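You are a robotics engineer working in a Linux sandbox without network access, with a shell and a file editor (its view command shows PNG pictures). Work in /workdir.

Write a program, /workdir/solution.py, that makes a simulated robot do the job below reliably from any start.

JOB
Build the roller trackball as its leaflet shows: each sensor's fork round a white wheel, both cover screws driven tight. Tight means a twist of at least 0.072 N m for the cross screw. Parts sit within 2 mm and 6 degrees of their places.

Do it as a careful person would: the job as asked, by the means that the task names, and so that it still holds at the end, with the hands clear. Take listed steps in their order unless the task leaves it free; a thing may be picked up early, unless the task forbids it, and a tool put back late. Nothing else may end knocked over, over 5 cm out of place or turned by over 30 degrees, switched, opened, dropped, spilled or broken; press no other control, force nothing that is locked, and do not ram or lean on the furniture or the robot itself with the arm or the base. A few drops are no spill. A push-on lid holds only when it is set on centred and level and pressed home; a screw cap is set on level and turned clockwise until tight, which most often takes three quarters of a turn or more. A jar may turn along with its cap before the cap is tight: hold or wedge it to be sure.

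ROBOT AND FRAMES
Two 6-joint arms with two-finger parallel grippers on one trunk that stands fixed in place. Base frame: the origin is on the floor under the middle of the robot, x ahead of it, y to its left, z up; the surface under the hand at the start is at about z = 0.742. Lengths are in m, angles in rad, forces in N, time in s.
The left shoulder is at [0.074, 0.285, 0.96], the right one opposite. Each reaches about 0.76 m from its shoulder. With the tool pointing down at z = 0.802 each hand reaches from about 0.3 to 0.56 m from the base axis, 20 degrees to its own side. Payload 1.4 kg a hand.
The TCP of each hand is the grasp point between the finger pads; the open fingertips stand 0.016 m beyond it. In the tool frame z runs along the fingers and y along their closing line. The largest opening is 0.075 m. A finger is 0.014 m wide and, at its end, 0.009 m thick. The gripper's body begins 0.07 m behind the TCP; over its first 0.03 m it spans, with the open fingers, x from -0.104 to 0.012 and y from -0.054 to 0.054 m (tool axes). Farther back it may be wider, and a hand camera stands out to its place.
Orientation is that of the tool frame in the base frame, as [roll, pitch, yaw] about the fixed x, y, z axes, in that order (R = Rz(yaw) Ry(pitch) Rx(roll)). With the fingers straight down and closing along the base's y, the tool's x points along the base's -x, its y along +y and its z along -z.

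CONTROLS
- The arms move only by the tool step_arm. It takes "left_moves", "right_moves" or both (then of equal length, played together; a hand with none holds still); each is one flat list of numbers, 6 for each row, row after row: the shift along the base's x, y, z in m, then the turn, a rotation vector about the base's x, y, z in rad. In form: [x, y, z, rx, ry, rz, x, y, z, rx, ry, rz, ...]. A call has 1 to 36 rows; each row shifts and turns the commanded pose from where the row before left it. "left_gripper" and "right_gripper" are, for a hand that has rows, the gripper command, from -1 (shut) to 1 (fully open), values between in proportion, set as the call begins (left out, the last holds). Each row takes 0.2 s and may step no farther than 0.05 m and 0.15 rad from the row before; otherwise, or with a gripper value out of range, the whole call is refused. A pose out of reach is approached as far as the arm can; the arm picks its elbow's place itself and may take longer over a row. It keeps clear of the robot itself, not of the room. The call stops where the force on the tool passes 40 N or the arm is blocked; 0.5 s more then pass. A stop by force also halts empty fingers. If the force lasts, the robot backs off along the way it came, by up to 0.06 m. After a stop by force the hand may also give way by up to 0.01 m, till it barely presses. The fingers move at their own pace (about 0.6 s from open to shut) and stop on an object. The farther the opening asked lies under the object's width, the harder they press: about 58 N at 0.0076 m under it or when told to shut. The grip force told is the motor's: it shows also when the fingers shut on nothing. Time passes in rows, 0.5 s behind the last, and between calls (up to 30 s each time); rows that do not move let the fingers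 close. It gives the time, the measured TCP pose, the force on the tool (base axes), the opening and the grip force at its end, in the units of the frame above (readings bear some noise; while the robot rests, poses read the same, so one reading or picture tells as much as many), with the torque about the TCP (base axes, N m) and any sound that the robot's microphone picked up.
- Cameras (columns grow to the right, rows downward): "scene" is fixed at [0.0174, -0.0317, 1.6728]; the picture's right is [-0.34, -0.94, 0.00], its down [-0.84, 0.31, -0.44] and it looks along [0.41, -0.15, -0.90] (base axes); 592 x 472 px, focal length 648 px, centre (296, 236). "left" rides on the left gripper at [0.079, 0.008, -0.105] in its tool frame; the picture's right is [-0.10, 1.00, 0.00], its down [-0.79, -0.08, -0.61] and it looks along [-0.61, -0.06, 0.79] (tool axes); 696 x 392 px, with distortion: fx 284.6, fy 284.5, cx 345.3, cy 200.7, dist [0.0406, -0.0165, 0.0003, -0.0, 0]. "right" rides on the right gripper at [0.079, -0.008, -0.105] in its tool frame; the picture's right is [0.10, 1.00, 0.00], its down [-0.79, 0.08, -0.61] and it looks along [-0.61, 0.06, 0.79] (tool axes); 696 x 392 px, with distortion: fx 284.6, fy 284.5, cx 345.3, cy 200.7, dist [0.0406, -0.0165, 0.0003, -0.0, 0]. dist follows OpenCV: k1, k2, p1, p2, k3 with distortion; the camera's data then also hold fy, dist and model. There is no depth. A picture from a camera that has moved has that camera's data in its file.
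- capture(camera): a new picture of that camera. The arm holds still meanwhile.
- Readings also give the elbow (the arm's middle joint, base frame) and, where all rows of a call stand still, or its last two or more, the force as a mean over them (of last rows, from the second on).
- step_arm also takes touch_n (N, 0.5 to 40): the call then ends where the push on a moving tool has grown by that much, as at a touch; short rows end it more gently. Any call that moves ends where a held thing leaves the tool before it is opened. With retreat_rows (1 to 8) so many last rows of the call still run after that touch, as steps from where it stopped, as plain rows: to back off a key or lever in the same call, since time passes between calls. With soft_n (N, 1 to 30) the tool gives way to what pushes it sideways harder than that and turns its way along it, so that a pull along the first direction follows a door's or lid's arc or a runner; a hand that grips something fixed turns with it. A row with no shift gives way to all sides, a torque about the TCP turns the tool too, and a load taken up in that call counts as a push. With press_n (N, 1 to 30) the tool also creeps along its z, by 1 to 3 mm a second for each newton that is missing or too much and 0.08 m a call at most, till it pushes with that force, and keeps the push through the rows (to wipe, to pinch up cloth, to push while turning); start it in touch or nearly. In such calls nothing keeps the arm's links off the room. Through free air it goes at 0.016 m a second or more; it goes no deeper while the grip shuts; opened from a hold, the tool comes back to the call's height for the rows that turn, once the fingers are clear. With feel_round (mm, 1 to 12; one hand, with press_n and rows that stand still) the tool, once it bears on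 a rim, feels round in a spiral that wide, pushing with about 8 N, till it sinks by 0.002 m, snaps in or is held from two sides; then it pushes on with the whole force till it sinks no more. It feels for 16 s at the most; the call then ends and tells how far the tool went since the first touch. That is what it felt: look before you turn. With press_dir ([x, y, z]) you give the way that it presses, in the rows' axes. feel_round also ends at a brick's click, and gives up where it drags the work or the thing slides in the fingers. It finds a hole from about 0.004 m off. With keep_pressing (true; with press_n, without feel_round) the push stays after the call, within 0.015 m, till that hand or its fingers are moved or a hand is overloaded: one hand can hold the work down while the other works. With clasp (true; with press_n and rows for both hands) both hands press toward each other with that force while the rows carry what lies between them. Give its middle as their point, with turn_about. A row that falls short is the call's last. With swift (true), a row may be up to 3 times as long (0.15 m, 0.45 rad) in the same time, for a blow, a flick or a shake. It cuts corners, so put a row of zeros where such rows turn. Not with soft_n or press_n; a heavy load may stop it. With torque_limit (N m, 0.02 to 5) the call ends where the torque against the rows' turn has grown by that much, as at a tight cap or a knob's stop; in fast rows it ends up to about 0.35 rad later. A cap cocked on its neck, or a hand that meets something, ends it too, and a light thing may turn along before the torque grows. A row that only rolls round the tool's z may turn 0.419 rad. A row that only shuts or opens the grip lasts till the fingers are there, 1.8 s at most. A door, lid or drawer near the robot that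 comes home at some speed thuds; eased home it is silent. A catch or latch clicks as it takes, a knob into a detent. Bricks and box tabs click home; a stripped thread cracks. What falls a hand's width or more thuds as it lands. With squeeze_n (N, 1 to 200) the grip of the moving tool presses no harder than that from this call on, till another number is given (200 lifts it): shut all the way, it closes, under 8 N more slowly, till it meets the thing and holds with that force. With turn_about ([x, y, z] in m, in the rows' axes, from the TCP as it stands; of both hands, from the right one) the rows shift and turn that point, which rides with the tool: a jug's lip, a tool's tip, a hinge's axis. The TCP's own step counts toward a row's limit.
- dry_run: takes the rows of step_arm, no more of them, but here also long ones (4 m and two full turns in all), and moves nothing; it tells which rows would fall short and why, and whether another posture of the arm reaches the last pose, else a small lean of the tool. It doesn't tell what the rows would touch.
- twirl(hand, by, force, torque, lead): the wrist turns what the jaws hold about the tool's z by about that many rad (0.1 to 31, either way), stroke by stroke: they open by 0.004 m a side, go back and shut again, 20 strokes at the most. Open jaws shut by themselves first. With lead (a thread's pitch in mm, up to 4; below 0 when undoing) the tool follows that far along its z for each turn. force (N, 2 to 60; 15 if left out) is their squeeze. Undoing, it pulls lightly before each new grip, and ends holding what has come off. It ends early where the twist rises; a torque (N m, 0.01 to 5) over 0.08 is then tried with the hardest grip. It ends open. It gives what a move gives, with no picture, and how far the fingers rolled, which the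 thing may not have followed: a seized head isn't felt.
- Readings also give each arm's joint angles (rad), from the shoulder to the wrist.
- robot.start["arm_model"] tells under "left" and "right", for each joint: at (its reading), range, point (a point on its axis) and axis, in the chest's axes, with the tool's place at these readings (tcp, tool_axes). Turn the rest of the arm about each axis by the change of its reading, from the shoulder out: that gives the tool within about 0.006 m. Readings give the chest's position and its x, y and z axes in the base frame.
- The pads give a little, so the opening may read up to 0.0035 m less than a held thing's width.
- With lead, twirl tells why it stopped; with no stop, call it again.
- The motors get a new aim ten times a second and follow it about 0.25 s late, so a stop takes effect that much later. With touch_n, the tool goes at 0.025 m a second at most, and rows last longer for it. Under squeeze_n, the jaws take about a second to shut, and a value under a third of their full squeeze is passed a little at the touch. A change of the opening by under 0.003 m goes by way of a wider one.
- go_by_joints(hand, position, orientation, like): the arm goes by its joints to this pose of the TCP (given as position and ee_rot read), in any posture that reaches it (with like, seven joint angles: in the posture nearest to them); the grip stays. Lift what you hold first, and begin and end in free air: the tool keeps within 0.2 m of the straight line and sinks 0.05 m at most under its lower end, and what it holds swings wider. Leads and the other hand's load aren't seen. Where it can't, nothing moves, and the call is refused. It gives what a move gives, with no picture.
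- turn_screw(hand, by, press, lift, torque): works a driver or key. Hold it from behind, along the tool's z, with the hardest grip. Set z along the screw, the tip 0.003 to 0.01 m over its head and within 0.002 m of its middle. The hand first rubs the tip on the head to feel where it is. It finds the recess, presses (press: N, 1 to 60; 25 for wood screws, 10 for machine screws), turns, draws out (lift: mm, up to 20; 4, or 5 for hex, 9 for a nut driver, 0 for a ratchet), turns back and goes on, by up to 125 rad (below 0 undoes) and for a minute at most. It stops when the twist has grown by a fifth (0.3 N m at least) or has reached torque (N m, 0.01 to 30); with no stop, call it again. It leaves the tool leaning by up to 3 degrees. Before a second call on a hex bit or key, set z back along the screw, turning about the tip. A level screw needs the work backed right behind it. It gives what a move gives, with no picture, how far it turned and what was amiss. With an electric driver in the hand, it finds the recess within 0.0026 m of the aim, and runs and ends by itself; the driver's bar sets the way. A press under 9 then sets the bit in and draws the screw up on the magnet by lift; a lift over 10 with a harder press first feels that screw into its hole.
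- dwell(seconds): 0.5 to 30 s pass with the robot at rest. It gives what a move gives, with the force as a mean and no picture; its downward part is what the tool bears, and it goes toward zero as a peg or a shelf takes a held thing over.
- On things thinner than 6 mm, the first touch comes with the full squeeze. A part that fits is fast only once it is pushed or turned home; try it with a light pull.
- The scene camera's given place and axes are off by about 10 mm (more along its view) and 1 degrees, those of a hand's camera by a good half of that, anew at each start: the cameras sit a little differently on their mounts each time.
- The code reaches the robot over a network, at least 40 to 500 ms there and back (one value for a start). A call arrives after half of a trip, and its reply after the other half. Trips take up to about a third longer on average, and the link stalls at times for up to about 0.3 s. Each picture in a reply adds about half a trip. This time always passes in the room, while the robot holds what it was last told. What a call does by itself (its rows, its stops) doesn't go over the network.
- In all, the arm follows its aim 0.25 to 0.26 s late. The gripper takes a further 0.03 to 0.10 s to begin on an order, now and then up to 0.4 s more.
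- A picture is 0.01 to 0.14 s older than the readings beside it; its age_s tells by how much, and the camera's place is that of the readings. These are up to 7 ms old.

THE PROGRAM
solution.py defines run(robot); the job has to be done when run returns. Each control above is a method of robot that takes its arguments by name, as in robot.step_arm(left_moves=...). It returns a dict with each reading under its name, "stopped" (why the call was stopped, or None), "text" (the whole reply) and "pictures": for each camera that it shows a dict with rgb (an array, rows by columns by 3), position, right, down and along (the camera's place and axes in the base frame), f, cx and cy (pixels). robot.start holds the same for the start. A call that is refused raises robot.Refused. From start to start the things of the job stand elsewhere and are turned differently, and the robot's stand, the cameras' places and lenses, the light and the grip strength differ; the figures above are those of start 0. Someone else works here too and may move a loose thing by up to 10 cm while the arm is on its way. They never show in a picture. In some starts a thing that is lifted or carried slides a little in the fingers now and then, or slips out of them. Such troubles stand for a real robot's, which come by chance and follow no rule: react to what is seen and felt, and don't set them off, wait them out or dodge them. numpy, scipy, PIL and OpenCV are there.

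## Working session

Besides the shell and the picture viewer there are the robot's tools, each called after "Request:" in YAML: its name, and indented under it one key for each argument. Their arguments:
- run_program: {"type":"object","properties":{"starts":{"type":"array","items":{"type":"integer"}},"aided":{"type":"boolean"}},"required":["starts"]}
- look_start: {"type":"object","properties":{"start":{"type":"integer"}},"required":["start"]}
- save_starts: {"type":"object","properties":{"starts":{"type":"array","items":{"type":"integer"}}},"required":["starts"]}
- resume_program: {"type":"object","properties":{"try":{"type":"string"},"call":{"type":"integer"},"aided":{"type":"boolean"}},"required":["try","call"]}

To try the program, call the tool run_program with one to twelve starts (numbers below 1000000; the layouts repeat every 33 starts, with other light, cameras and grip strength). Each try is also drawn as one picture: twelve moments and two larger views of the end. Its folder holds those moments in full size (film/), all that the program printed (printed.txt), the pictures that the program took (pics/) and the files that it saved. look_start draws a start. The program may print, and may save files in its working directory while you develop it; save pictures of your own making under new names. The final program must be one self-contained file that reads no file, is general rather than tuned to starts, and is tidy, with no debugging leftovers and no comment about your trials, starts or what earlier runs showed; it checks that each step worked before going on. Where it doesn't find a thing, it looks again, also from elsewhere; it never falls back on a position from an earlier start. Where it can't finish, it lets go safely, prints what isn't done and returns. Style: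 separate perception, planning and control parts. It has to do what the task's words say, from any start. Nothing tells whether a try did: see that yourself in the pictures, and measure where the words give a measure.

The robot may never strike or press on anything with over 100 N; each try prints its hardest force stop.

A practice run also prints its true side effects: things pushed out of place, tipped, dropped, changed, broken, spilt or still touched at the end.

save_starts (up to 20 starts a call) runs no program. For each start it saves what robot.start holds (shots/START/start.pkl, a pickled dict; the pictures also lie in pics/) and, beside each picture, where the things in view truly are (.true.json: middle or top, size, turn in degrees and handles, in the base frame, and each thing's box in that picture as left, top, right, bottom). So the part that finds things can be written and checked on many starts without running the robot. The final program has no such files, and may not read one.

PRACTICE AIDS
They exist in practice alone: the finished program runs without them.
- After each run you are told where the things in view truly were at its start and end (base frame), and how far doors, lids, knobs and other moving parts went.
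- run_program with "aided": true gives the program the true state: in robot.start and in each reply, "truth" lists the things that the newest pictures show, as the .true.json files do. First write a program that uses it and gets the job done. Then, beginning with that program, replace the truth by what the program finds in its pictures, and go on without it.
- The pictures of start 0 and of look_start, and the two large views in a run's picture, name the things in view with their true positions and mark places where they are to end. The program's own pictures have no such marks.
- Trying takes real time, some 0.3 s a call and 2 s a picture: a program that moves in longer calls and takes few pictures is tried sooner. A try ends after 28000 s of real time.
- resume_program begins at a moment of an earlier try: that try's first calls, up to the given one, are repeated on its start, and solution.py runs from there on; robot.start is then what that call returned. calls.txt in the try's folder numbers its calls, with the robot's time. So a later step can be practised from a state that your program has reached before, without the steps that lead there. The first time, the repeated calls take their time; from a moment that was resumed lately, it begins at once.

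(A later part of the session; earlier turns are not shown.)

```bash
cd /workdir; cat src/h_plan.py
```

```text
# ======================================================================================
# Planning
# ======================================================================================

class Trouble(Exception):
    """A step cannot go on as planned."""


class Barred(Trouble):
    """A move has been given up before it began."""


def tool_down(x, y, z, yaw=0.0, pitch=0.0):
    """A tool's pose with the fingers down; a pitch (degrees) swings them away from the camera's side."""
    return flat(x, y, yaw * DEG, z) @ turn(y=np.pi - pitch * DEG)


def lattice(xs, ys, zs, spacing):
    """Points on the faces of a box, no farther apart than a spacing (all in mm), the face at its greatest z first."""
    axes = [np.linspace(high, low, int(abs(high - low) / spacing) + 2) for low, high in (zs, ys, xs)]
    points = np.array(list(itertools.product(*axes)))[:, ::-1]
    return points[((points == points.min(0)) | (points == points.max(0))).any(1)] * MM


@functools.lru_cache(maxsize=None)
def finger_skin(opening):
    """Points on the solid of the fingers, which is stepped and stouter than they look, at an opening in mm."""
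    steps = [((-7, 6.5), 9.4, (8, 16), 3.5), ((-35, 6), 9.4, (4, 8), 3.5), ((-35, 6), 9.4, (-12, -4), 8),
             ((-55, 6), 18.2, (-20, -12.5), 7), ((-92, 6), 24.4, (-56, -33), 13)]
    return np.vstack([lattice(xs, (way * opening / 2, way * (opening / 2 + thickness)), zs, spacing)
                      for xs, thickness, zs, spacing in steps for way in (1, -1)])


@functools.lru_cache(maxsize=None)
def body_skins(name):
    """Points on a hand's body, its wrist and its camera, in the tool's frame."""
    return [lattice((-104, 12), (-54, 54), (-100, -62), 25), lattice((-100, 45), (-60, 60), (-135, -100), 40),
            lattice((-84, -4), (-40, 40), (-200, -135), 42), lattice((-94, 6), (-50, 50), (-270, -200), 75),
            lattice((54, 104), np.array([-25, 25]) + (8 if name == "left" else -8), (-130, -80), 26)]


def hand_skin(name, opening):
    return np.vstack([finger_skin(opening), *body_skins(name)])


@functools.lru_cache(maxsize=None)
def hand_solid(name, opening):
    return Shape([(points / MM, "finger") for points in (finger_skin(opening), *body_skins(name))], 100)


@functools.lru_cache(maxsize=None)
def hand_hull(name):
    """The outermost points of a hand whose jaws are nearly shut."""
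    return hand_skin(name, 10)[ConvexHull(hand_skin(name, 10)).vertices]


class Grip:
    """A way to hold a thing: the tool's pose in its frame, and its width between the pads.

    A grip with play only serves to shift a thing, which may be that much wider and may turn in the jaws.
    One that falls short has to let go of a part that much above its seat.
    """

    def __init__(self, frame, width, opening, cost=0.0, play=0.0, short=0.0):
        self.frame, self.width, self.opening, self.cost, self.play, self.short = frame, width, opening, cost, play, short


def pinch(point, depth, yaw, pitch, tilt=0.0):
    """The tool's pose that pinches a point (mm), with the fingertips reaching a depth below it."""
    along = 15 - (depth - 5 * abs(np.sin(pitch * DEG))) / np.cos(pitch * DEG)
    return spot(*point, yaw) @ turn(x=tilt * DEG) @ turn(y=np.pi - pitch * DEG) @ spot(1, 0, -along)


def scoop(lying, point, yaw, pitch):
    """The tool's pose that pinches a point (mm) of a thing that has fallen over; at no yaw, a pitch leans the hand toward its top."""
    place = apply(lying, np.multiply(point, MM))
    tool = flat(*place[:2], np.arctan2(-lying[1, 2], -lying[0, 2]) + yaw * DEG, 0) @ turn(y=np.pi - pitch * DEG) @ spot(-2.5, 0, -13.5)
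    return inverse(lying) @ shift(z=1.2 * MM - apply(tool, finger_skin(10))[:, 2].min()) @ tool


@functools.lru_cache(maxsize=None)
def grips_of(shape):
    """The grips from above on each kind of part."""
    pitches, round_about = (-10, 0, 10, 20, 30, 40), range(0, 360, 15)
    if shape in (ENCODER, IDLER):
        grips = [(pinch((0, 0, 0), 4.5, yaw, pitch, tilt), 11.6, 7, abs(tilt) / 40)
                 for yaw in (0, 180) for pitch in pitches for tilt in (-24, -12, 0, 12, 24)]
    elif shape is SENSOR:
        grips = [(pinch((0, 0, 27.9 - reach / 2), reach / 2, yaw, pitch), 16 if yaw % 180 else 9.6, 7, (11 - reach) / 5)
                 for yaw in range(0, 360, 90) for pitch in (-30, -20, *pitches) for reach in (7.5, 11)]
        grips += [(pinch((0, 0, 23.5), 4.4, yaw, pitch), 9.6, 16, 6, 9)
                  for yaw in np.arange(0, 360, 22.5) if yaw % 90 for pitch in range(-20, 50, 15)]
        for lying, _ in RESTINGS[shape][1:]:
            grips += [(scoop(lying, (0, 0, 26), 0, 40), 9.6 if abs(lying[2, 0]) > 0.5 else 16, 10, 0, 2)]
            grips += [(scoop(lying, (0, -3.15, 13.5), yaw, pitch), 28 if yaw % 180 else 16, 10, 0, 2)
                      for yaw in range(0, 360, 90) for pitch in (-12, 5, 25)]
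    elif shape is BALL:
        grips = [(pinch((0, 0, 0), 8, yaw, pitch), 50.4, 12, 0) for yaw in round_about for pitch in pitches]
    elif shape is COVER:
        grips = [(pinch((0, 0, 28.2), 3.0, yaw, pitch), 57.8, 10, 1 - np.cos(4 * yaw * DEG))
                 for yaw in round_about for pitch in pitches[:-1]]
    elif shape is SCREW:
        grips = [(pinch((0, 0, -2), 4, yaw, pitch), 9, 8, 0) for yaw in round_about for pitch in pitches]
        grips += [(scoop(RESTINGS[shape][0][0], (0, 0, -2), 0, 40), 9, 8, 0, 0, 7.5)]
        grips += [(scoop(RESTINGS[shape][0][0], (0, 0, -2), yaw, pitch), 9, 8, 0, 1) for yaw in (0, 180) for pitch in (-12, 5, 25)]
    elif shape is DRIVER:
        grips = [(pinch((-18, 0, 0), 7, 0, pitch), 26.5, 16, 0) for pitch in (-22, -15, -8, 0)]
        grips += [(pinch((along, 0, 0), depth, yaw, pitch, tilt), width, 10, 3 + abs(along + 30) / 20, 1)
                  for along, depth, width in ((-18, 7, 26.5), (-55, 8, 32.4), (-82, 8, 32.6), (14, 5, 6.1), (45, 4, 6.1))
                  for yaw in (0, 180) for pitch in (-15, 0, 15, 30) for tilt in (0, -25, 25)]
    else:
        grips = [(spot(0, 0, 0, side) @ pinch((53.15, along, 16), 6, yaw, pitch), 5.7, 8, abs(along) / 10)
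                 for side in range(0, 360, 90) for along in (-8, 0, 8) for yaw in (90, 270) for pitch in pitches[:-1]]
        grips += [(pinch((*hole, 34.5), 5.5, yaw, pitch), 14, 10, 1) for hole in SCREW_HOLES for yaw in (45, 225) for pitch in pitches[:-1]]
    grips = [Grip(frame, width * MM, (width + margin) * MM, cost, *np.multiply(more, MM)) for frame, width, margin, cost, *more in grips]
    return [grip for grip in grips
            if shape.gap(apply(grip.frame, finger_skin(round((grip.width + grip.play) / MM + 2))), 2 * MM).min() > 0.6 * MM]


# Held aslant like this, the screwdriver points at the wrist, which then stays in place while it turns the screwdriver.
DRIVING_GRIP = Grip(spot(-50, 0, 0) @ turn(y=np.pi / 2) @ turn(z=np.pi / 2) @ turn(y=-14.2 * DEG) @ spot(2, 0, 0), 30 * MM, 52 * MM)


def symmetries_of(shape):
    """The turns of a part that make no difference to how it sits."""
    spins = [turn(x=tilt * DEG) for tilt in (-24, -12, 0, 12, 24)]
    if shape in (ENCODER, IDLER):
        return spins + [turn(z=np.pi) @ spin for spin in spins if shape is IDLER]
    return [turn(z=yaw * DEG) for yaw in range(0, 360, {BALL: 15, SCREW: 15, COVER: 180}.get(shape, 360))]


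class Planner:
    """Judges poses by reach and clearance, and chooses grips and ways."""

    ROOM = 14 * MM
    HOVER = 35 * MM
    SCREW_REACH = 0.385
    PLACES = list(itertools.product(np.arange(0.26, 0.47, 0.025), np.arange(-0.385, 0.15, 0.025)))
    # The room that the fingers need round a thing on the table.
    BERTHS = {DRIVER: 24 * MM, SENSOR: 15 * MM, ENCODER: 10 * MM, IDLER: 10 * MM, SCREW: 10 * MM, BALL: 15 * MM}

    def __init__(self, world, survey):
        self.world, self.survey = world, survey
        self.barred = []

    def clearance(self, points, skipped=None, added=()):
        """For each set of points, the least distance from the table, the things on it and the wall."""
        cloud = points.reshape(-1, 3)
        cells, levels = CHART.cells(cloud), cloud[:, 2] - TABLE
        heights = self.survey.heights[cells]
        gaps = np.min([(levels - heights) * np.where(heights > 0.04, 0.35, 1), np.maximum(self.survey.margins[cells] / 3, levels - 0.045),
                       np.minimum(cloud[:, 1] - self.survey.wall, self.ROOM)], 0)
        low = np.flatnonzero(levels < 0.09)
        for thing in [*self.world.present(), *added]:
            if not isinstance(thing.root(), Hand) and skipped not in (thing, thing.root()):
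                gaps[low] = np.minimum(gaps[low], thing.shape.gap(apply(inverse(thing.where()), cloud[low]), self.ROOM))
        return gaps.reshape(points.shape[:-1]).min(-1)

    def distance_from(self, hand, points):
        """For each set of points, how far it keeps from a hand and what that holds, beyond a margin."""
        bodies = [(hand_solid(hand.name, round(hand.opening / MM)), hand.where())]
        bodies += [(thing.shape, thing.where()) for thing in self.world.present() if thing.carrier is hand]
        gaps = np.min([shape.gap(apply(inverse(frame), points.reshape(-1, 3)), 2 * self.ROOM) for shape, frame in bodies], 0)
        return gaps.reshape(points.shape[:-1]).min(-1) - self.ROOM

    def reach_cost(self, hand, joints):
        """Grows toward the joints' limits, the robot's own stand and postures found barred; infinite beyond reach."""
        read = hand.read_of(joints)
        leeway, costs = hand.chain.leeway(read), np.full(joints.shape[:-1], np.inf)
        within = leeway > 0.06
        points = apply(hand.chain.tool_at(read[within]), np.vstack([finger_skin(75)[::40], np.vstack(body_skins(hand.name))[::2]]))
        stand = np.maximum(points[..., 0] - 0.162, points[..., 2] - 0.858).min(-1)
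        costs[within] = (np.maximum(0.3 - leeway[within], 0) / 0.15) ** 2 \
            + np.where(stand > 0.006, (np.maximum(0.033 - stand, 0) / 0.014) ** 2, np.inf)
        for posture in [posture for owner, posture in self.barred if owner is hand]:
            costs += 8 * np.exp(-(np.abs(joints - posture).max(-1) / 0.25) ** 2)
        return costs

    def ease(self, hand, tools, lift=HOVER):
        """The cost of reaching each of some tool poses from a height above it; a stretched arm is less exact."""
        costs = 8 * (1 + tools[:, 2, 2])
        costs[(tools[:, 2, :3] @ hand_hull(hand.name).T).min(1) + tools[:, 2, 3] < TABLE - 2 * MM] = np.inf
        within = np.flatnonzero(np.isfinite(costs))
        joints = hand.chain.solve(tools[within])
        reach = self.reach_cost(hand, joints)
        near = np.isfinite(reach)
        reach[near] = np.maximum(reach[near], self.reach_cost(hand, hand.chain.solve(shift(z=lift) @ tools[within[near]])))
        stretch = np.clip(1.15 - hand.read_of(joints)[:, 2], 0, 0.4) / 0.28
        costs[within] += reach + stretch ** 2 + 0.15 * joints[:, 5] ** 2
        return costs

    def room_cost(self, hand, tool, grip, thing, added=(), rise=0.0):
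        """The cost of the narrow places round a hand that takes or leaves a thing."""
        cloud = np.vstack([finger_skin(round(grip.width / MM)), hand_skin(hand.name, round(grip.opening / MM))])
        room = self.clearance(apply(tool, cloud) + rise * UP, thing, added)
        return (max(6 * MM - room, 0) / (2 * MM)) ** 2 if room > (-3 if thing.carrier is hand else 0.5) * MM else np.inf

    def takings(self, thing, hands=HANDS, exact=True):
        """The (cost, hand, grip) by which a thing can be taken, or the grip that holds it now."""
        if isinstance(thing.carrier, Hand):
            grip = Grip(inverse(thing.frame), thing.grip.width, thing.grip.opening, short=thing.grip.short)
            return [] if exact and thing.grip.play else [(0.0, thing.carrier, grip)]
        grips = [grip for grip in grips_of(thing.shape) if not (exact and grip.play)]
        tools = thing.where() @ np.array([grip.frame for grip in grips])
        found = [(cost + grip.cost + self.room_cost(hand, tool, grip, thing), hand, grip)
                 for hand in (self.world.hands[name] for name in hands)
                 for cost, tool, grip in zip(self.ease(hand, tools), tools, grips) if cost < 12]
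        return [taking for taking in found if np.isfinite(taking[0])]

    def transfer(self, thing, seats, extra=0.0, lift=HOVER, hands=HANDS, exact=True):
        """The best (cost, hand, grip, seat's index) for bringing a thing to one of some seats."""
        seats = np.array(seats)
        options = [(cost, hand, grip, index) for taking, hand, grip in self.takings(thing, hands, exact)
                   for index, cost in enumerate(taking + extra + self.ease(hand, seats @ grip.frame, lift)) if cost < np.inf]
        best = (np.inf, None, None, None)
        for cost, hand, grip, index in sorted(options, key=lambda option: option[0])[:400]:
            if cost < best[0] - 0.3:
                cost += self.room_cost(hand, seats[index] @ grip.frame, grip, thing, rise=grip.short * exact)
                best = min(best, (cost, hand, grip, index), key=lambda option: option[0])
        return best

    def neighbours(self, thing):
        return [other for other in self.world.present() if other.carrier is None and other is not thing]

    def overlaps(self, thing, poses, others, lying=np.eye(4)):
        """For level poses of a thing that lies in some way: whether it would leave bare table or take the room of other things."""
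        taken = ~self.survey.bare | (self.survey.heights > 0) if others is None else footprint(others, self.BERTHS.get(others.shape, 0))
        corners, margin = apply(lying, thing.shape.corners), self.BERTHS.get(thing.shape, 0) + 5 * MM
        low, high = corners.min(0) - margin, corners.max(0) + margin
        base = np.array([(x, y, 0) for x in np.linspace(low[0], high[0], 17) for y in np.linspace(low[1], high[1], 17)])
        return taken[CHART.cells(apply(poses, base))].any(1)

    def free_poses(self, thing, others, lying=np.eye(4), places=PLACES, yaws=np.arange(0, 360, 30) * DEG):
        """The poses, of some places and yaws, at which a thing would lie on bare table and clear of some others."""
        poses = np.array([flat(*place, yaw) for place in places for yaw in yaws])
        for other in [None, *others]:
            poses = poses[~self.overlaps(thing, poses, other, lying)]
        return poses @ lying

    def landings(self, thing, others, lying, takers):
        """Free poses for a thing that lies in some way, and the least cost of going on from each by one of some (cost, hand, grip)."""
        poses = self.free_poses(thing, others, lying)
        costs = np.array([cost + self.ease(hand, poses @ grip.frame) for cost, hand, grip in takers] + [np.full(len(poses), np.inf)])
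        onward = costs.min(0) + 2 * np.linalg.norm(poses[:, :2, 3] - thing.where()[:2, 3], axis=1)
        for index in np.flatnonzero(np.isfinite(onward)):
            _, hand, grip = takers[costs[:, index].argmin()]
            onward[index] += self.room_cost(hand, poses[index] @ grip.frame, grip, thing)
        return poses, onward

    def relay(self, thing, seats, reserved=()):
        """Where to set a part down so that it can be taken anew by a grip that suits one of some seats, and the cost from there on."""
        others, usual, present = [*self.neighbours(thing), *reserved], RESTINGS[thing.shape][0][0], resting_of(thing)
        pairs, takers = list(itertools.product(self.world.hands.values(), grips_of(thing.shape))), []
        for hand, grip in pairs:
            costs = grip.cost + self.ease(hand, seats @ grip.frame)
            for index in np.argsort(costs)[:6] if not grip.play else ():
                if costs[index] < 8:
                    room = 0 if reserved else self.room_cost(hand, seats[index] @ grip.frame, grip, thing, rise=grip.short)
                    takers.append((costs[index] + room, hand, grip))
        poses, onward = self.landings(thing, others, usual, sorted(takers, key=lambda taker: taker[0])[:150 if thing.shape is SCREW else 40])
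        if present is not usual:
            # The hand cannot quite stand up what has fallen over: it sets it down leaning, or first turns it where it can.
            leans = [resting(thing.shape, turn(x * DEG, y * DEG)) for x, y in ((12, 0), (-12, 0), (0, 12), (0, -12))]
            turned, further = self.landings(thing, others, present, [(25, hand, grip) for hand, grip in pairs if grip.play and grip.frame[2, 2] < -0.6])
            poses = np.concatenate([poses @ inverse(usual) @ lean for lean in leans] + [turned])
            onward = np.r_[np.tile(onward, len(leans)), further]
        if not np.isfinite(onward).any():
            raise Trouble(f"no place to regrip the {thing.name}")
        return poses[np.isfinite(onward)], onward[np.isfinite(onward)]

    def fitting_costs(self, thing, seat, fitted, moves):
        """The cost of bringing a part to its seat among fitted ones, for each of some moves of the housing."""
        costs = np.full(len(moves), np.inf)
        takings = sorted(self.takings(thing), key=lambda taking: taking[0])
        for name in HANDS:
            hand, options = self.world.hands[name], []
            for cost, _, grip in [taking for taking in takings if taking[1] is hand][:16]:
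                for symmetry in symmetries_of(thing.shape):
                    tool = seat @ symmetry @ grip.frame
                    options.append((cost + self.room_cost(hand, tool, grip, thing, fitted), tool))
            for cost, tool in sorted(options, key=lambda option: option[0])[:30]:
                open_to_gain = cost < costs
                costs[open_to_gain] = np.minimum(costs[open_to_gain], cost + self.ease(hand, moves[open_to_gain] @ tool))
        return costs

    def stations(self, housing, groups):
        """Poses for the housing, its own first; what the job costs at each; and what stands in the way there.

        Groups are (parts, seats).
        """
        here, others = housing.where(), self.neighbours(housing)
        places = [here[:2, 3], *itertools.product(np.arange(0.27, 0.42, 0.02), np.arange(-0.3, 0.0, 0.02))]
        poses = np.array([here @ turn(z=k * np.pi / 2) for k in range(4)] + list(self.free_poses(
            housing, [other for other in others if other.shape not in (SENSOR, COVER)], np.eye(4), places, yaw_of(here) + np.arange(0, 360, 15) * DEG)))
        crowded = np.array([self.overlaps(housing, poses, other) for other in others])
        crowded[[other.shape is not DRIVER for other in others], :4] = False
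        costs = (np.maximum(self.screw_reach(poses) - self.SCREW_REACH, 0) / 0.016) ** 2 \
            + (np.maximum(0.31 - poses[:, 0, 3], 0) / 0.022) ** 2 + [8 if other.shape is SENSOR else 12 for other in others] @ crowded
        kept = np.r_[0, 1 + np.argsort(costs[1:])[:500]]
        poses, costs = poses[kept], costs[kept]
        obstacles = [[other for other, flag in zip(others, flags) if flag and other.shape is not DRIVER] for flags in crowded.T[kept]]
        fitted, moves = [], poses @ inverse(here)
        for parts, seats in groups:
            fitted += [Thing("fitted", parts[0].shape, seat, housing) for seat in seats]
            table = [[np.minimum(self.fitting_costs(part, here @ seat, [other for other in fitted if other.frame is not seat], moves),
                                 8 if part.shape is SENSOR else 50) for seat in seats] for part in parts]
            costs += np.min([sum(row[index] for row, index in zip(table, order))
                             for order in itertools.permutations(range(len(seats)), len(parts))], 0)
        return poses, costs, obstacles

    def screw_reach(self, poses):
        """How far the farther screw is from the right arm's base, for poses of the housing."""
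        holes = apply(poses, np.c_[SCREW_HOLES, (0, 0)] * MM)
        return np.linalg.norm((holes - self.world.hands["right"].chain.base)[..., :2], axis=-1).max(-1)

    def vantages(self, place):
        """Hands and their poses, the best first, for close looks at a place from different sides."""
        sights = [(x, z, yaw, pitch) for x in (0, 35, 70) for z in (60, 95, 130) for yaw in range(0, 360, 30)
                  for pitch in (-10, 10, 30)]
        tools = np.array([tool_down(*place, yaw, pitch) @ spot(-x, 0, -z) for x, z, yaw, pitch in sights])
        options = [(cost + z / 25 + x / 70 + 0.5 * (hand.name == "left"), hand, tool) for hand in self.world.hands.values()
                   for cost, tool, (x, z, _, _) in zip(self.ease(hand, tools, 0), tools, sights) if cost < np.inf]
        taken = []
        for _, hand, tool in sorted(options, key=lambda option: option[0]):
            sight = unit((tool @ hand.mount)[:3, 3] - place)
            past_stand = place[0] + sight[0] / sight[2] * (0.87 - place[2]) > min(0.175, place[0])
            if past_stand and all(sight @ other < np.cos(25 * DEG) for other in taken) \
                    and self.clearance(apply(tool, hand_skin(hand.name, 75))) > 0.9 * self.ROOM:
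                taken.append(sight)
                yield hand, tool

    def side_views(self, thing, tip, drop):
        """Poses, the best first, from which the free hand sees the tip of a held thing and the housing under it."""
        holder, hand, housing = thing.carrier, self.world.other(thing.carrier), self.world.things["housing"]
        target = apply(holder.where(), tip)
        marks = apply(thing.where(), thing.shape.points)
        marks = marks[np.linalg.norm(marks - target, axis=1) < 0.06]
        marks = marks[::1 + len(marks) // 60]
        eyes = np.array([target + rotation((0, 0, bearing * DEG)) @ rotation((0, -rise * DEG, 0)) @ [distance, 0, 0]
                         for bearing in range(0, 360, 20) for rise in (27, 36, 46, 56) for distance in (0.16, 0.19, 0.225, 0.27)])
        across = np.linalg.norm(np.cross(unit(eyes - target), unit(apply(holder.where(), holder.mount[:3, 3]) - target)), axis=1)
        clear = np.array([np.mean(holder.shape().cast(eye, unit(points - eye))[0] > np.linalg.norm(points - eye, axis=1))
                          for points in [apply(inverse(holder.where()), marks)] for eye in apply(inverse(holder.where()), eyes)])
        blur = np.linalg.norm(eyes - target, axis=1) / 0.04 / np.maximum(across * clear, 0.01)
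        turns = np.array([(turn(z=yaw * DEG) @ turn(x=tilt * DEG) @ tool_down(0, 0, 0, 0, pitch) @ hand.mount)[:3, :3]
                          for yaw in range(0, 360, 20) for pitch in (-15, 5, 25) for tilt in (-25, 0, 25)])
        aims = np.einsum("tij,ei->etj", turns, unit(target - eyes))
        eye, way = np.nonzero((aims[..., 2] > 0.72) & (blur[:, None] < 25))
        cameras = np.tile(np.eye(4), (len(eye), 1, 1))
        cameras[:, :3, :3], cameras[:, :3, 3] = turns[way], eyes[eye]
        tools, view = cameras @ inverse(hand.mount), View(hand, hand.first_picture)
        costs = blur[eye] + self.reach_cost(hand, hand.chain.solve(tools))
        for points, weight in ((marks, 20), (apply(housing.where(), housing.shape.points[::40]), 6)):
            costs += weight * (1 - view.takes_in((points - eyes[eye, None]) @ turns[way]).mean(1))
        wrists = apply(tools, hand.chain.wrist[None])[:, 0]
        apart = wrists - apply(holder.where(), holder.chain.wrist)
        costs += (np.maximum(0.22 - np.linalg.norm(apart[:, :2], axis=1), 0) / 0.02) ** 2
        costs[apart[:, 1] / hand.chain.base[1] < 0.25] = np.inf
        for index in np.argsort(costs)[:min(1500, np.sum(costs < 35))]:
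            cloud = apply(tools[index], hand_skin(hand.name, 75))
            if costs[index] < np.inf and self.clearance(cloud) > 0.9 * self.ROOM \
                    and self.distance_from(holder, np.vstack([cloud, cloud + drop * UP])) > 0.9 * self.ROOM:
                costs[np.linalg.norm(wrists - wrists[index], axis=1) < 0.03] = np.inf
                yield tools[index]

    def lifted(self, hand, joints, height):
        """Joint angles that raise the tool, drawing it in toward the shoulder where the reach needs it."""
        tool = hand.chain.tool_at(joints)
        inward = unit((hand.chain.base - tool[:3, 3]) * [1, 1, 0])
        ways = [(1, 0), (1, 0.4), (1, 0.8), (1, 1.4), (0.5, 0.7), (0.5, 1.4), (0.2, 0.6), (0, 0)]
        tries = hand.chain.solve(np.array([pose(height * (up * UP + share * inward)) @ tool for up, share in ways]))
        return tries[(np.minimum(self.reach_cost(hand, tries), 50) + [0, 0.5, 1, 1.5, 4, 5, 8, 12]
                      + 100 * (hand.chain.leeway(hand.read_of(tries)) < 0)).argmin()]

    def driving(self, hand, tip, place):
        """The tool's pose, at the start of half a turn, that has a held driver's tip at a place and the wrist over it."""
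        outward, axis = unit((place - hand.chain.base) * [1, 1, 0]), unit(tip - hand.chain.wrist)
        upright = tool_down(0, 0, 0, np.arctan2(outward[1], outward[0]) / DEG + 90) \
            @ turn(*np.cross(axis, UP) / np.sinc(np.arccos(axis[2]) / np.pi))
        tools = np.array([pose(place) @ turn(*np.cross(outward, UP) * lean * DEG) @ upright @ pose(-tip) for lean in np.arange(0, 4, 0.5)])
        leeway = hand.chain.leeway(hand.read_of(hand.chain.solve(tools)))
        return tools[np.minimum(leeway, 0.09).argmax()]

    def ways(self, hand, goal):
        """Lists of joint angles to pass through, the best first, from where a hand is to a goal and clear of everything."""
        if hand.chain.leeway(hand.read_of(goal)) < -0.02:
            return []
        start, opening = hand.joints(), round(hand.opening / MM)
        cloud = [hand_skin(hand.name, opening)[::2]]
        cloud += [apply(thing.frame, thing.shape.points[::1 + len(thing.shape.points) // 150])
                  for thing in self.world.present() if thing.carrier is hand]
        home = hand.chain.solve(pose(hand.chain.base) @ turn(z=(start[0] + goal[0]) / 2) @ tool_down(0.29, 0, 0.93))
        home[5] = (start[5] + goal[5]) / 2
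        found = []
        for height, detour in itertools.chain(itertools.product((0, 0.03, 0.06, 0.1), [[]]), [(0.04, [home])]):
            stations = [start, self.lifted(hand, start, height), *detour, self.lifted(hand, goal, height), goal] \
                if height else [start, goal]
            path = np.vstack([np.linspace(a, b, 3 + int(np.abs(b - a).max() / 0.06)) for a, b in zip(stations, stations[1:])])
            swept = apply(hand.chain.tool_at(path), np.vstack(cloud))
            room = np.minimum(self.clearance(swept), self.distance_from(self.world.other(hand), swept))
            allowed = min(room[0], room[-1], self.ROOM)
            if room.min() > min(allowed, 2 * MM) - MM:
                found.append((20 * height + len(detour) + np.maximum(allowed - room, 0).max() / (2 * MM)
                              + 3 * np.isinf(self.reach_cost(hand, path[2:-1])).any(), stations[1:]))
        return [stations for _, stations in sorted(found, key=lambda way: way[0])]
```

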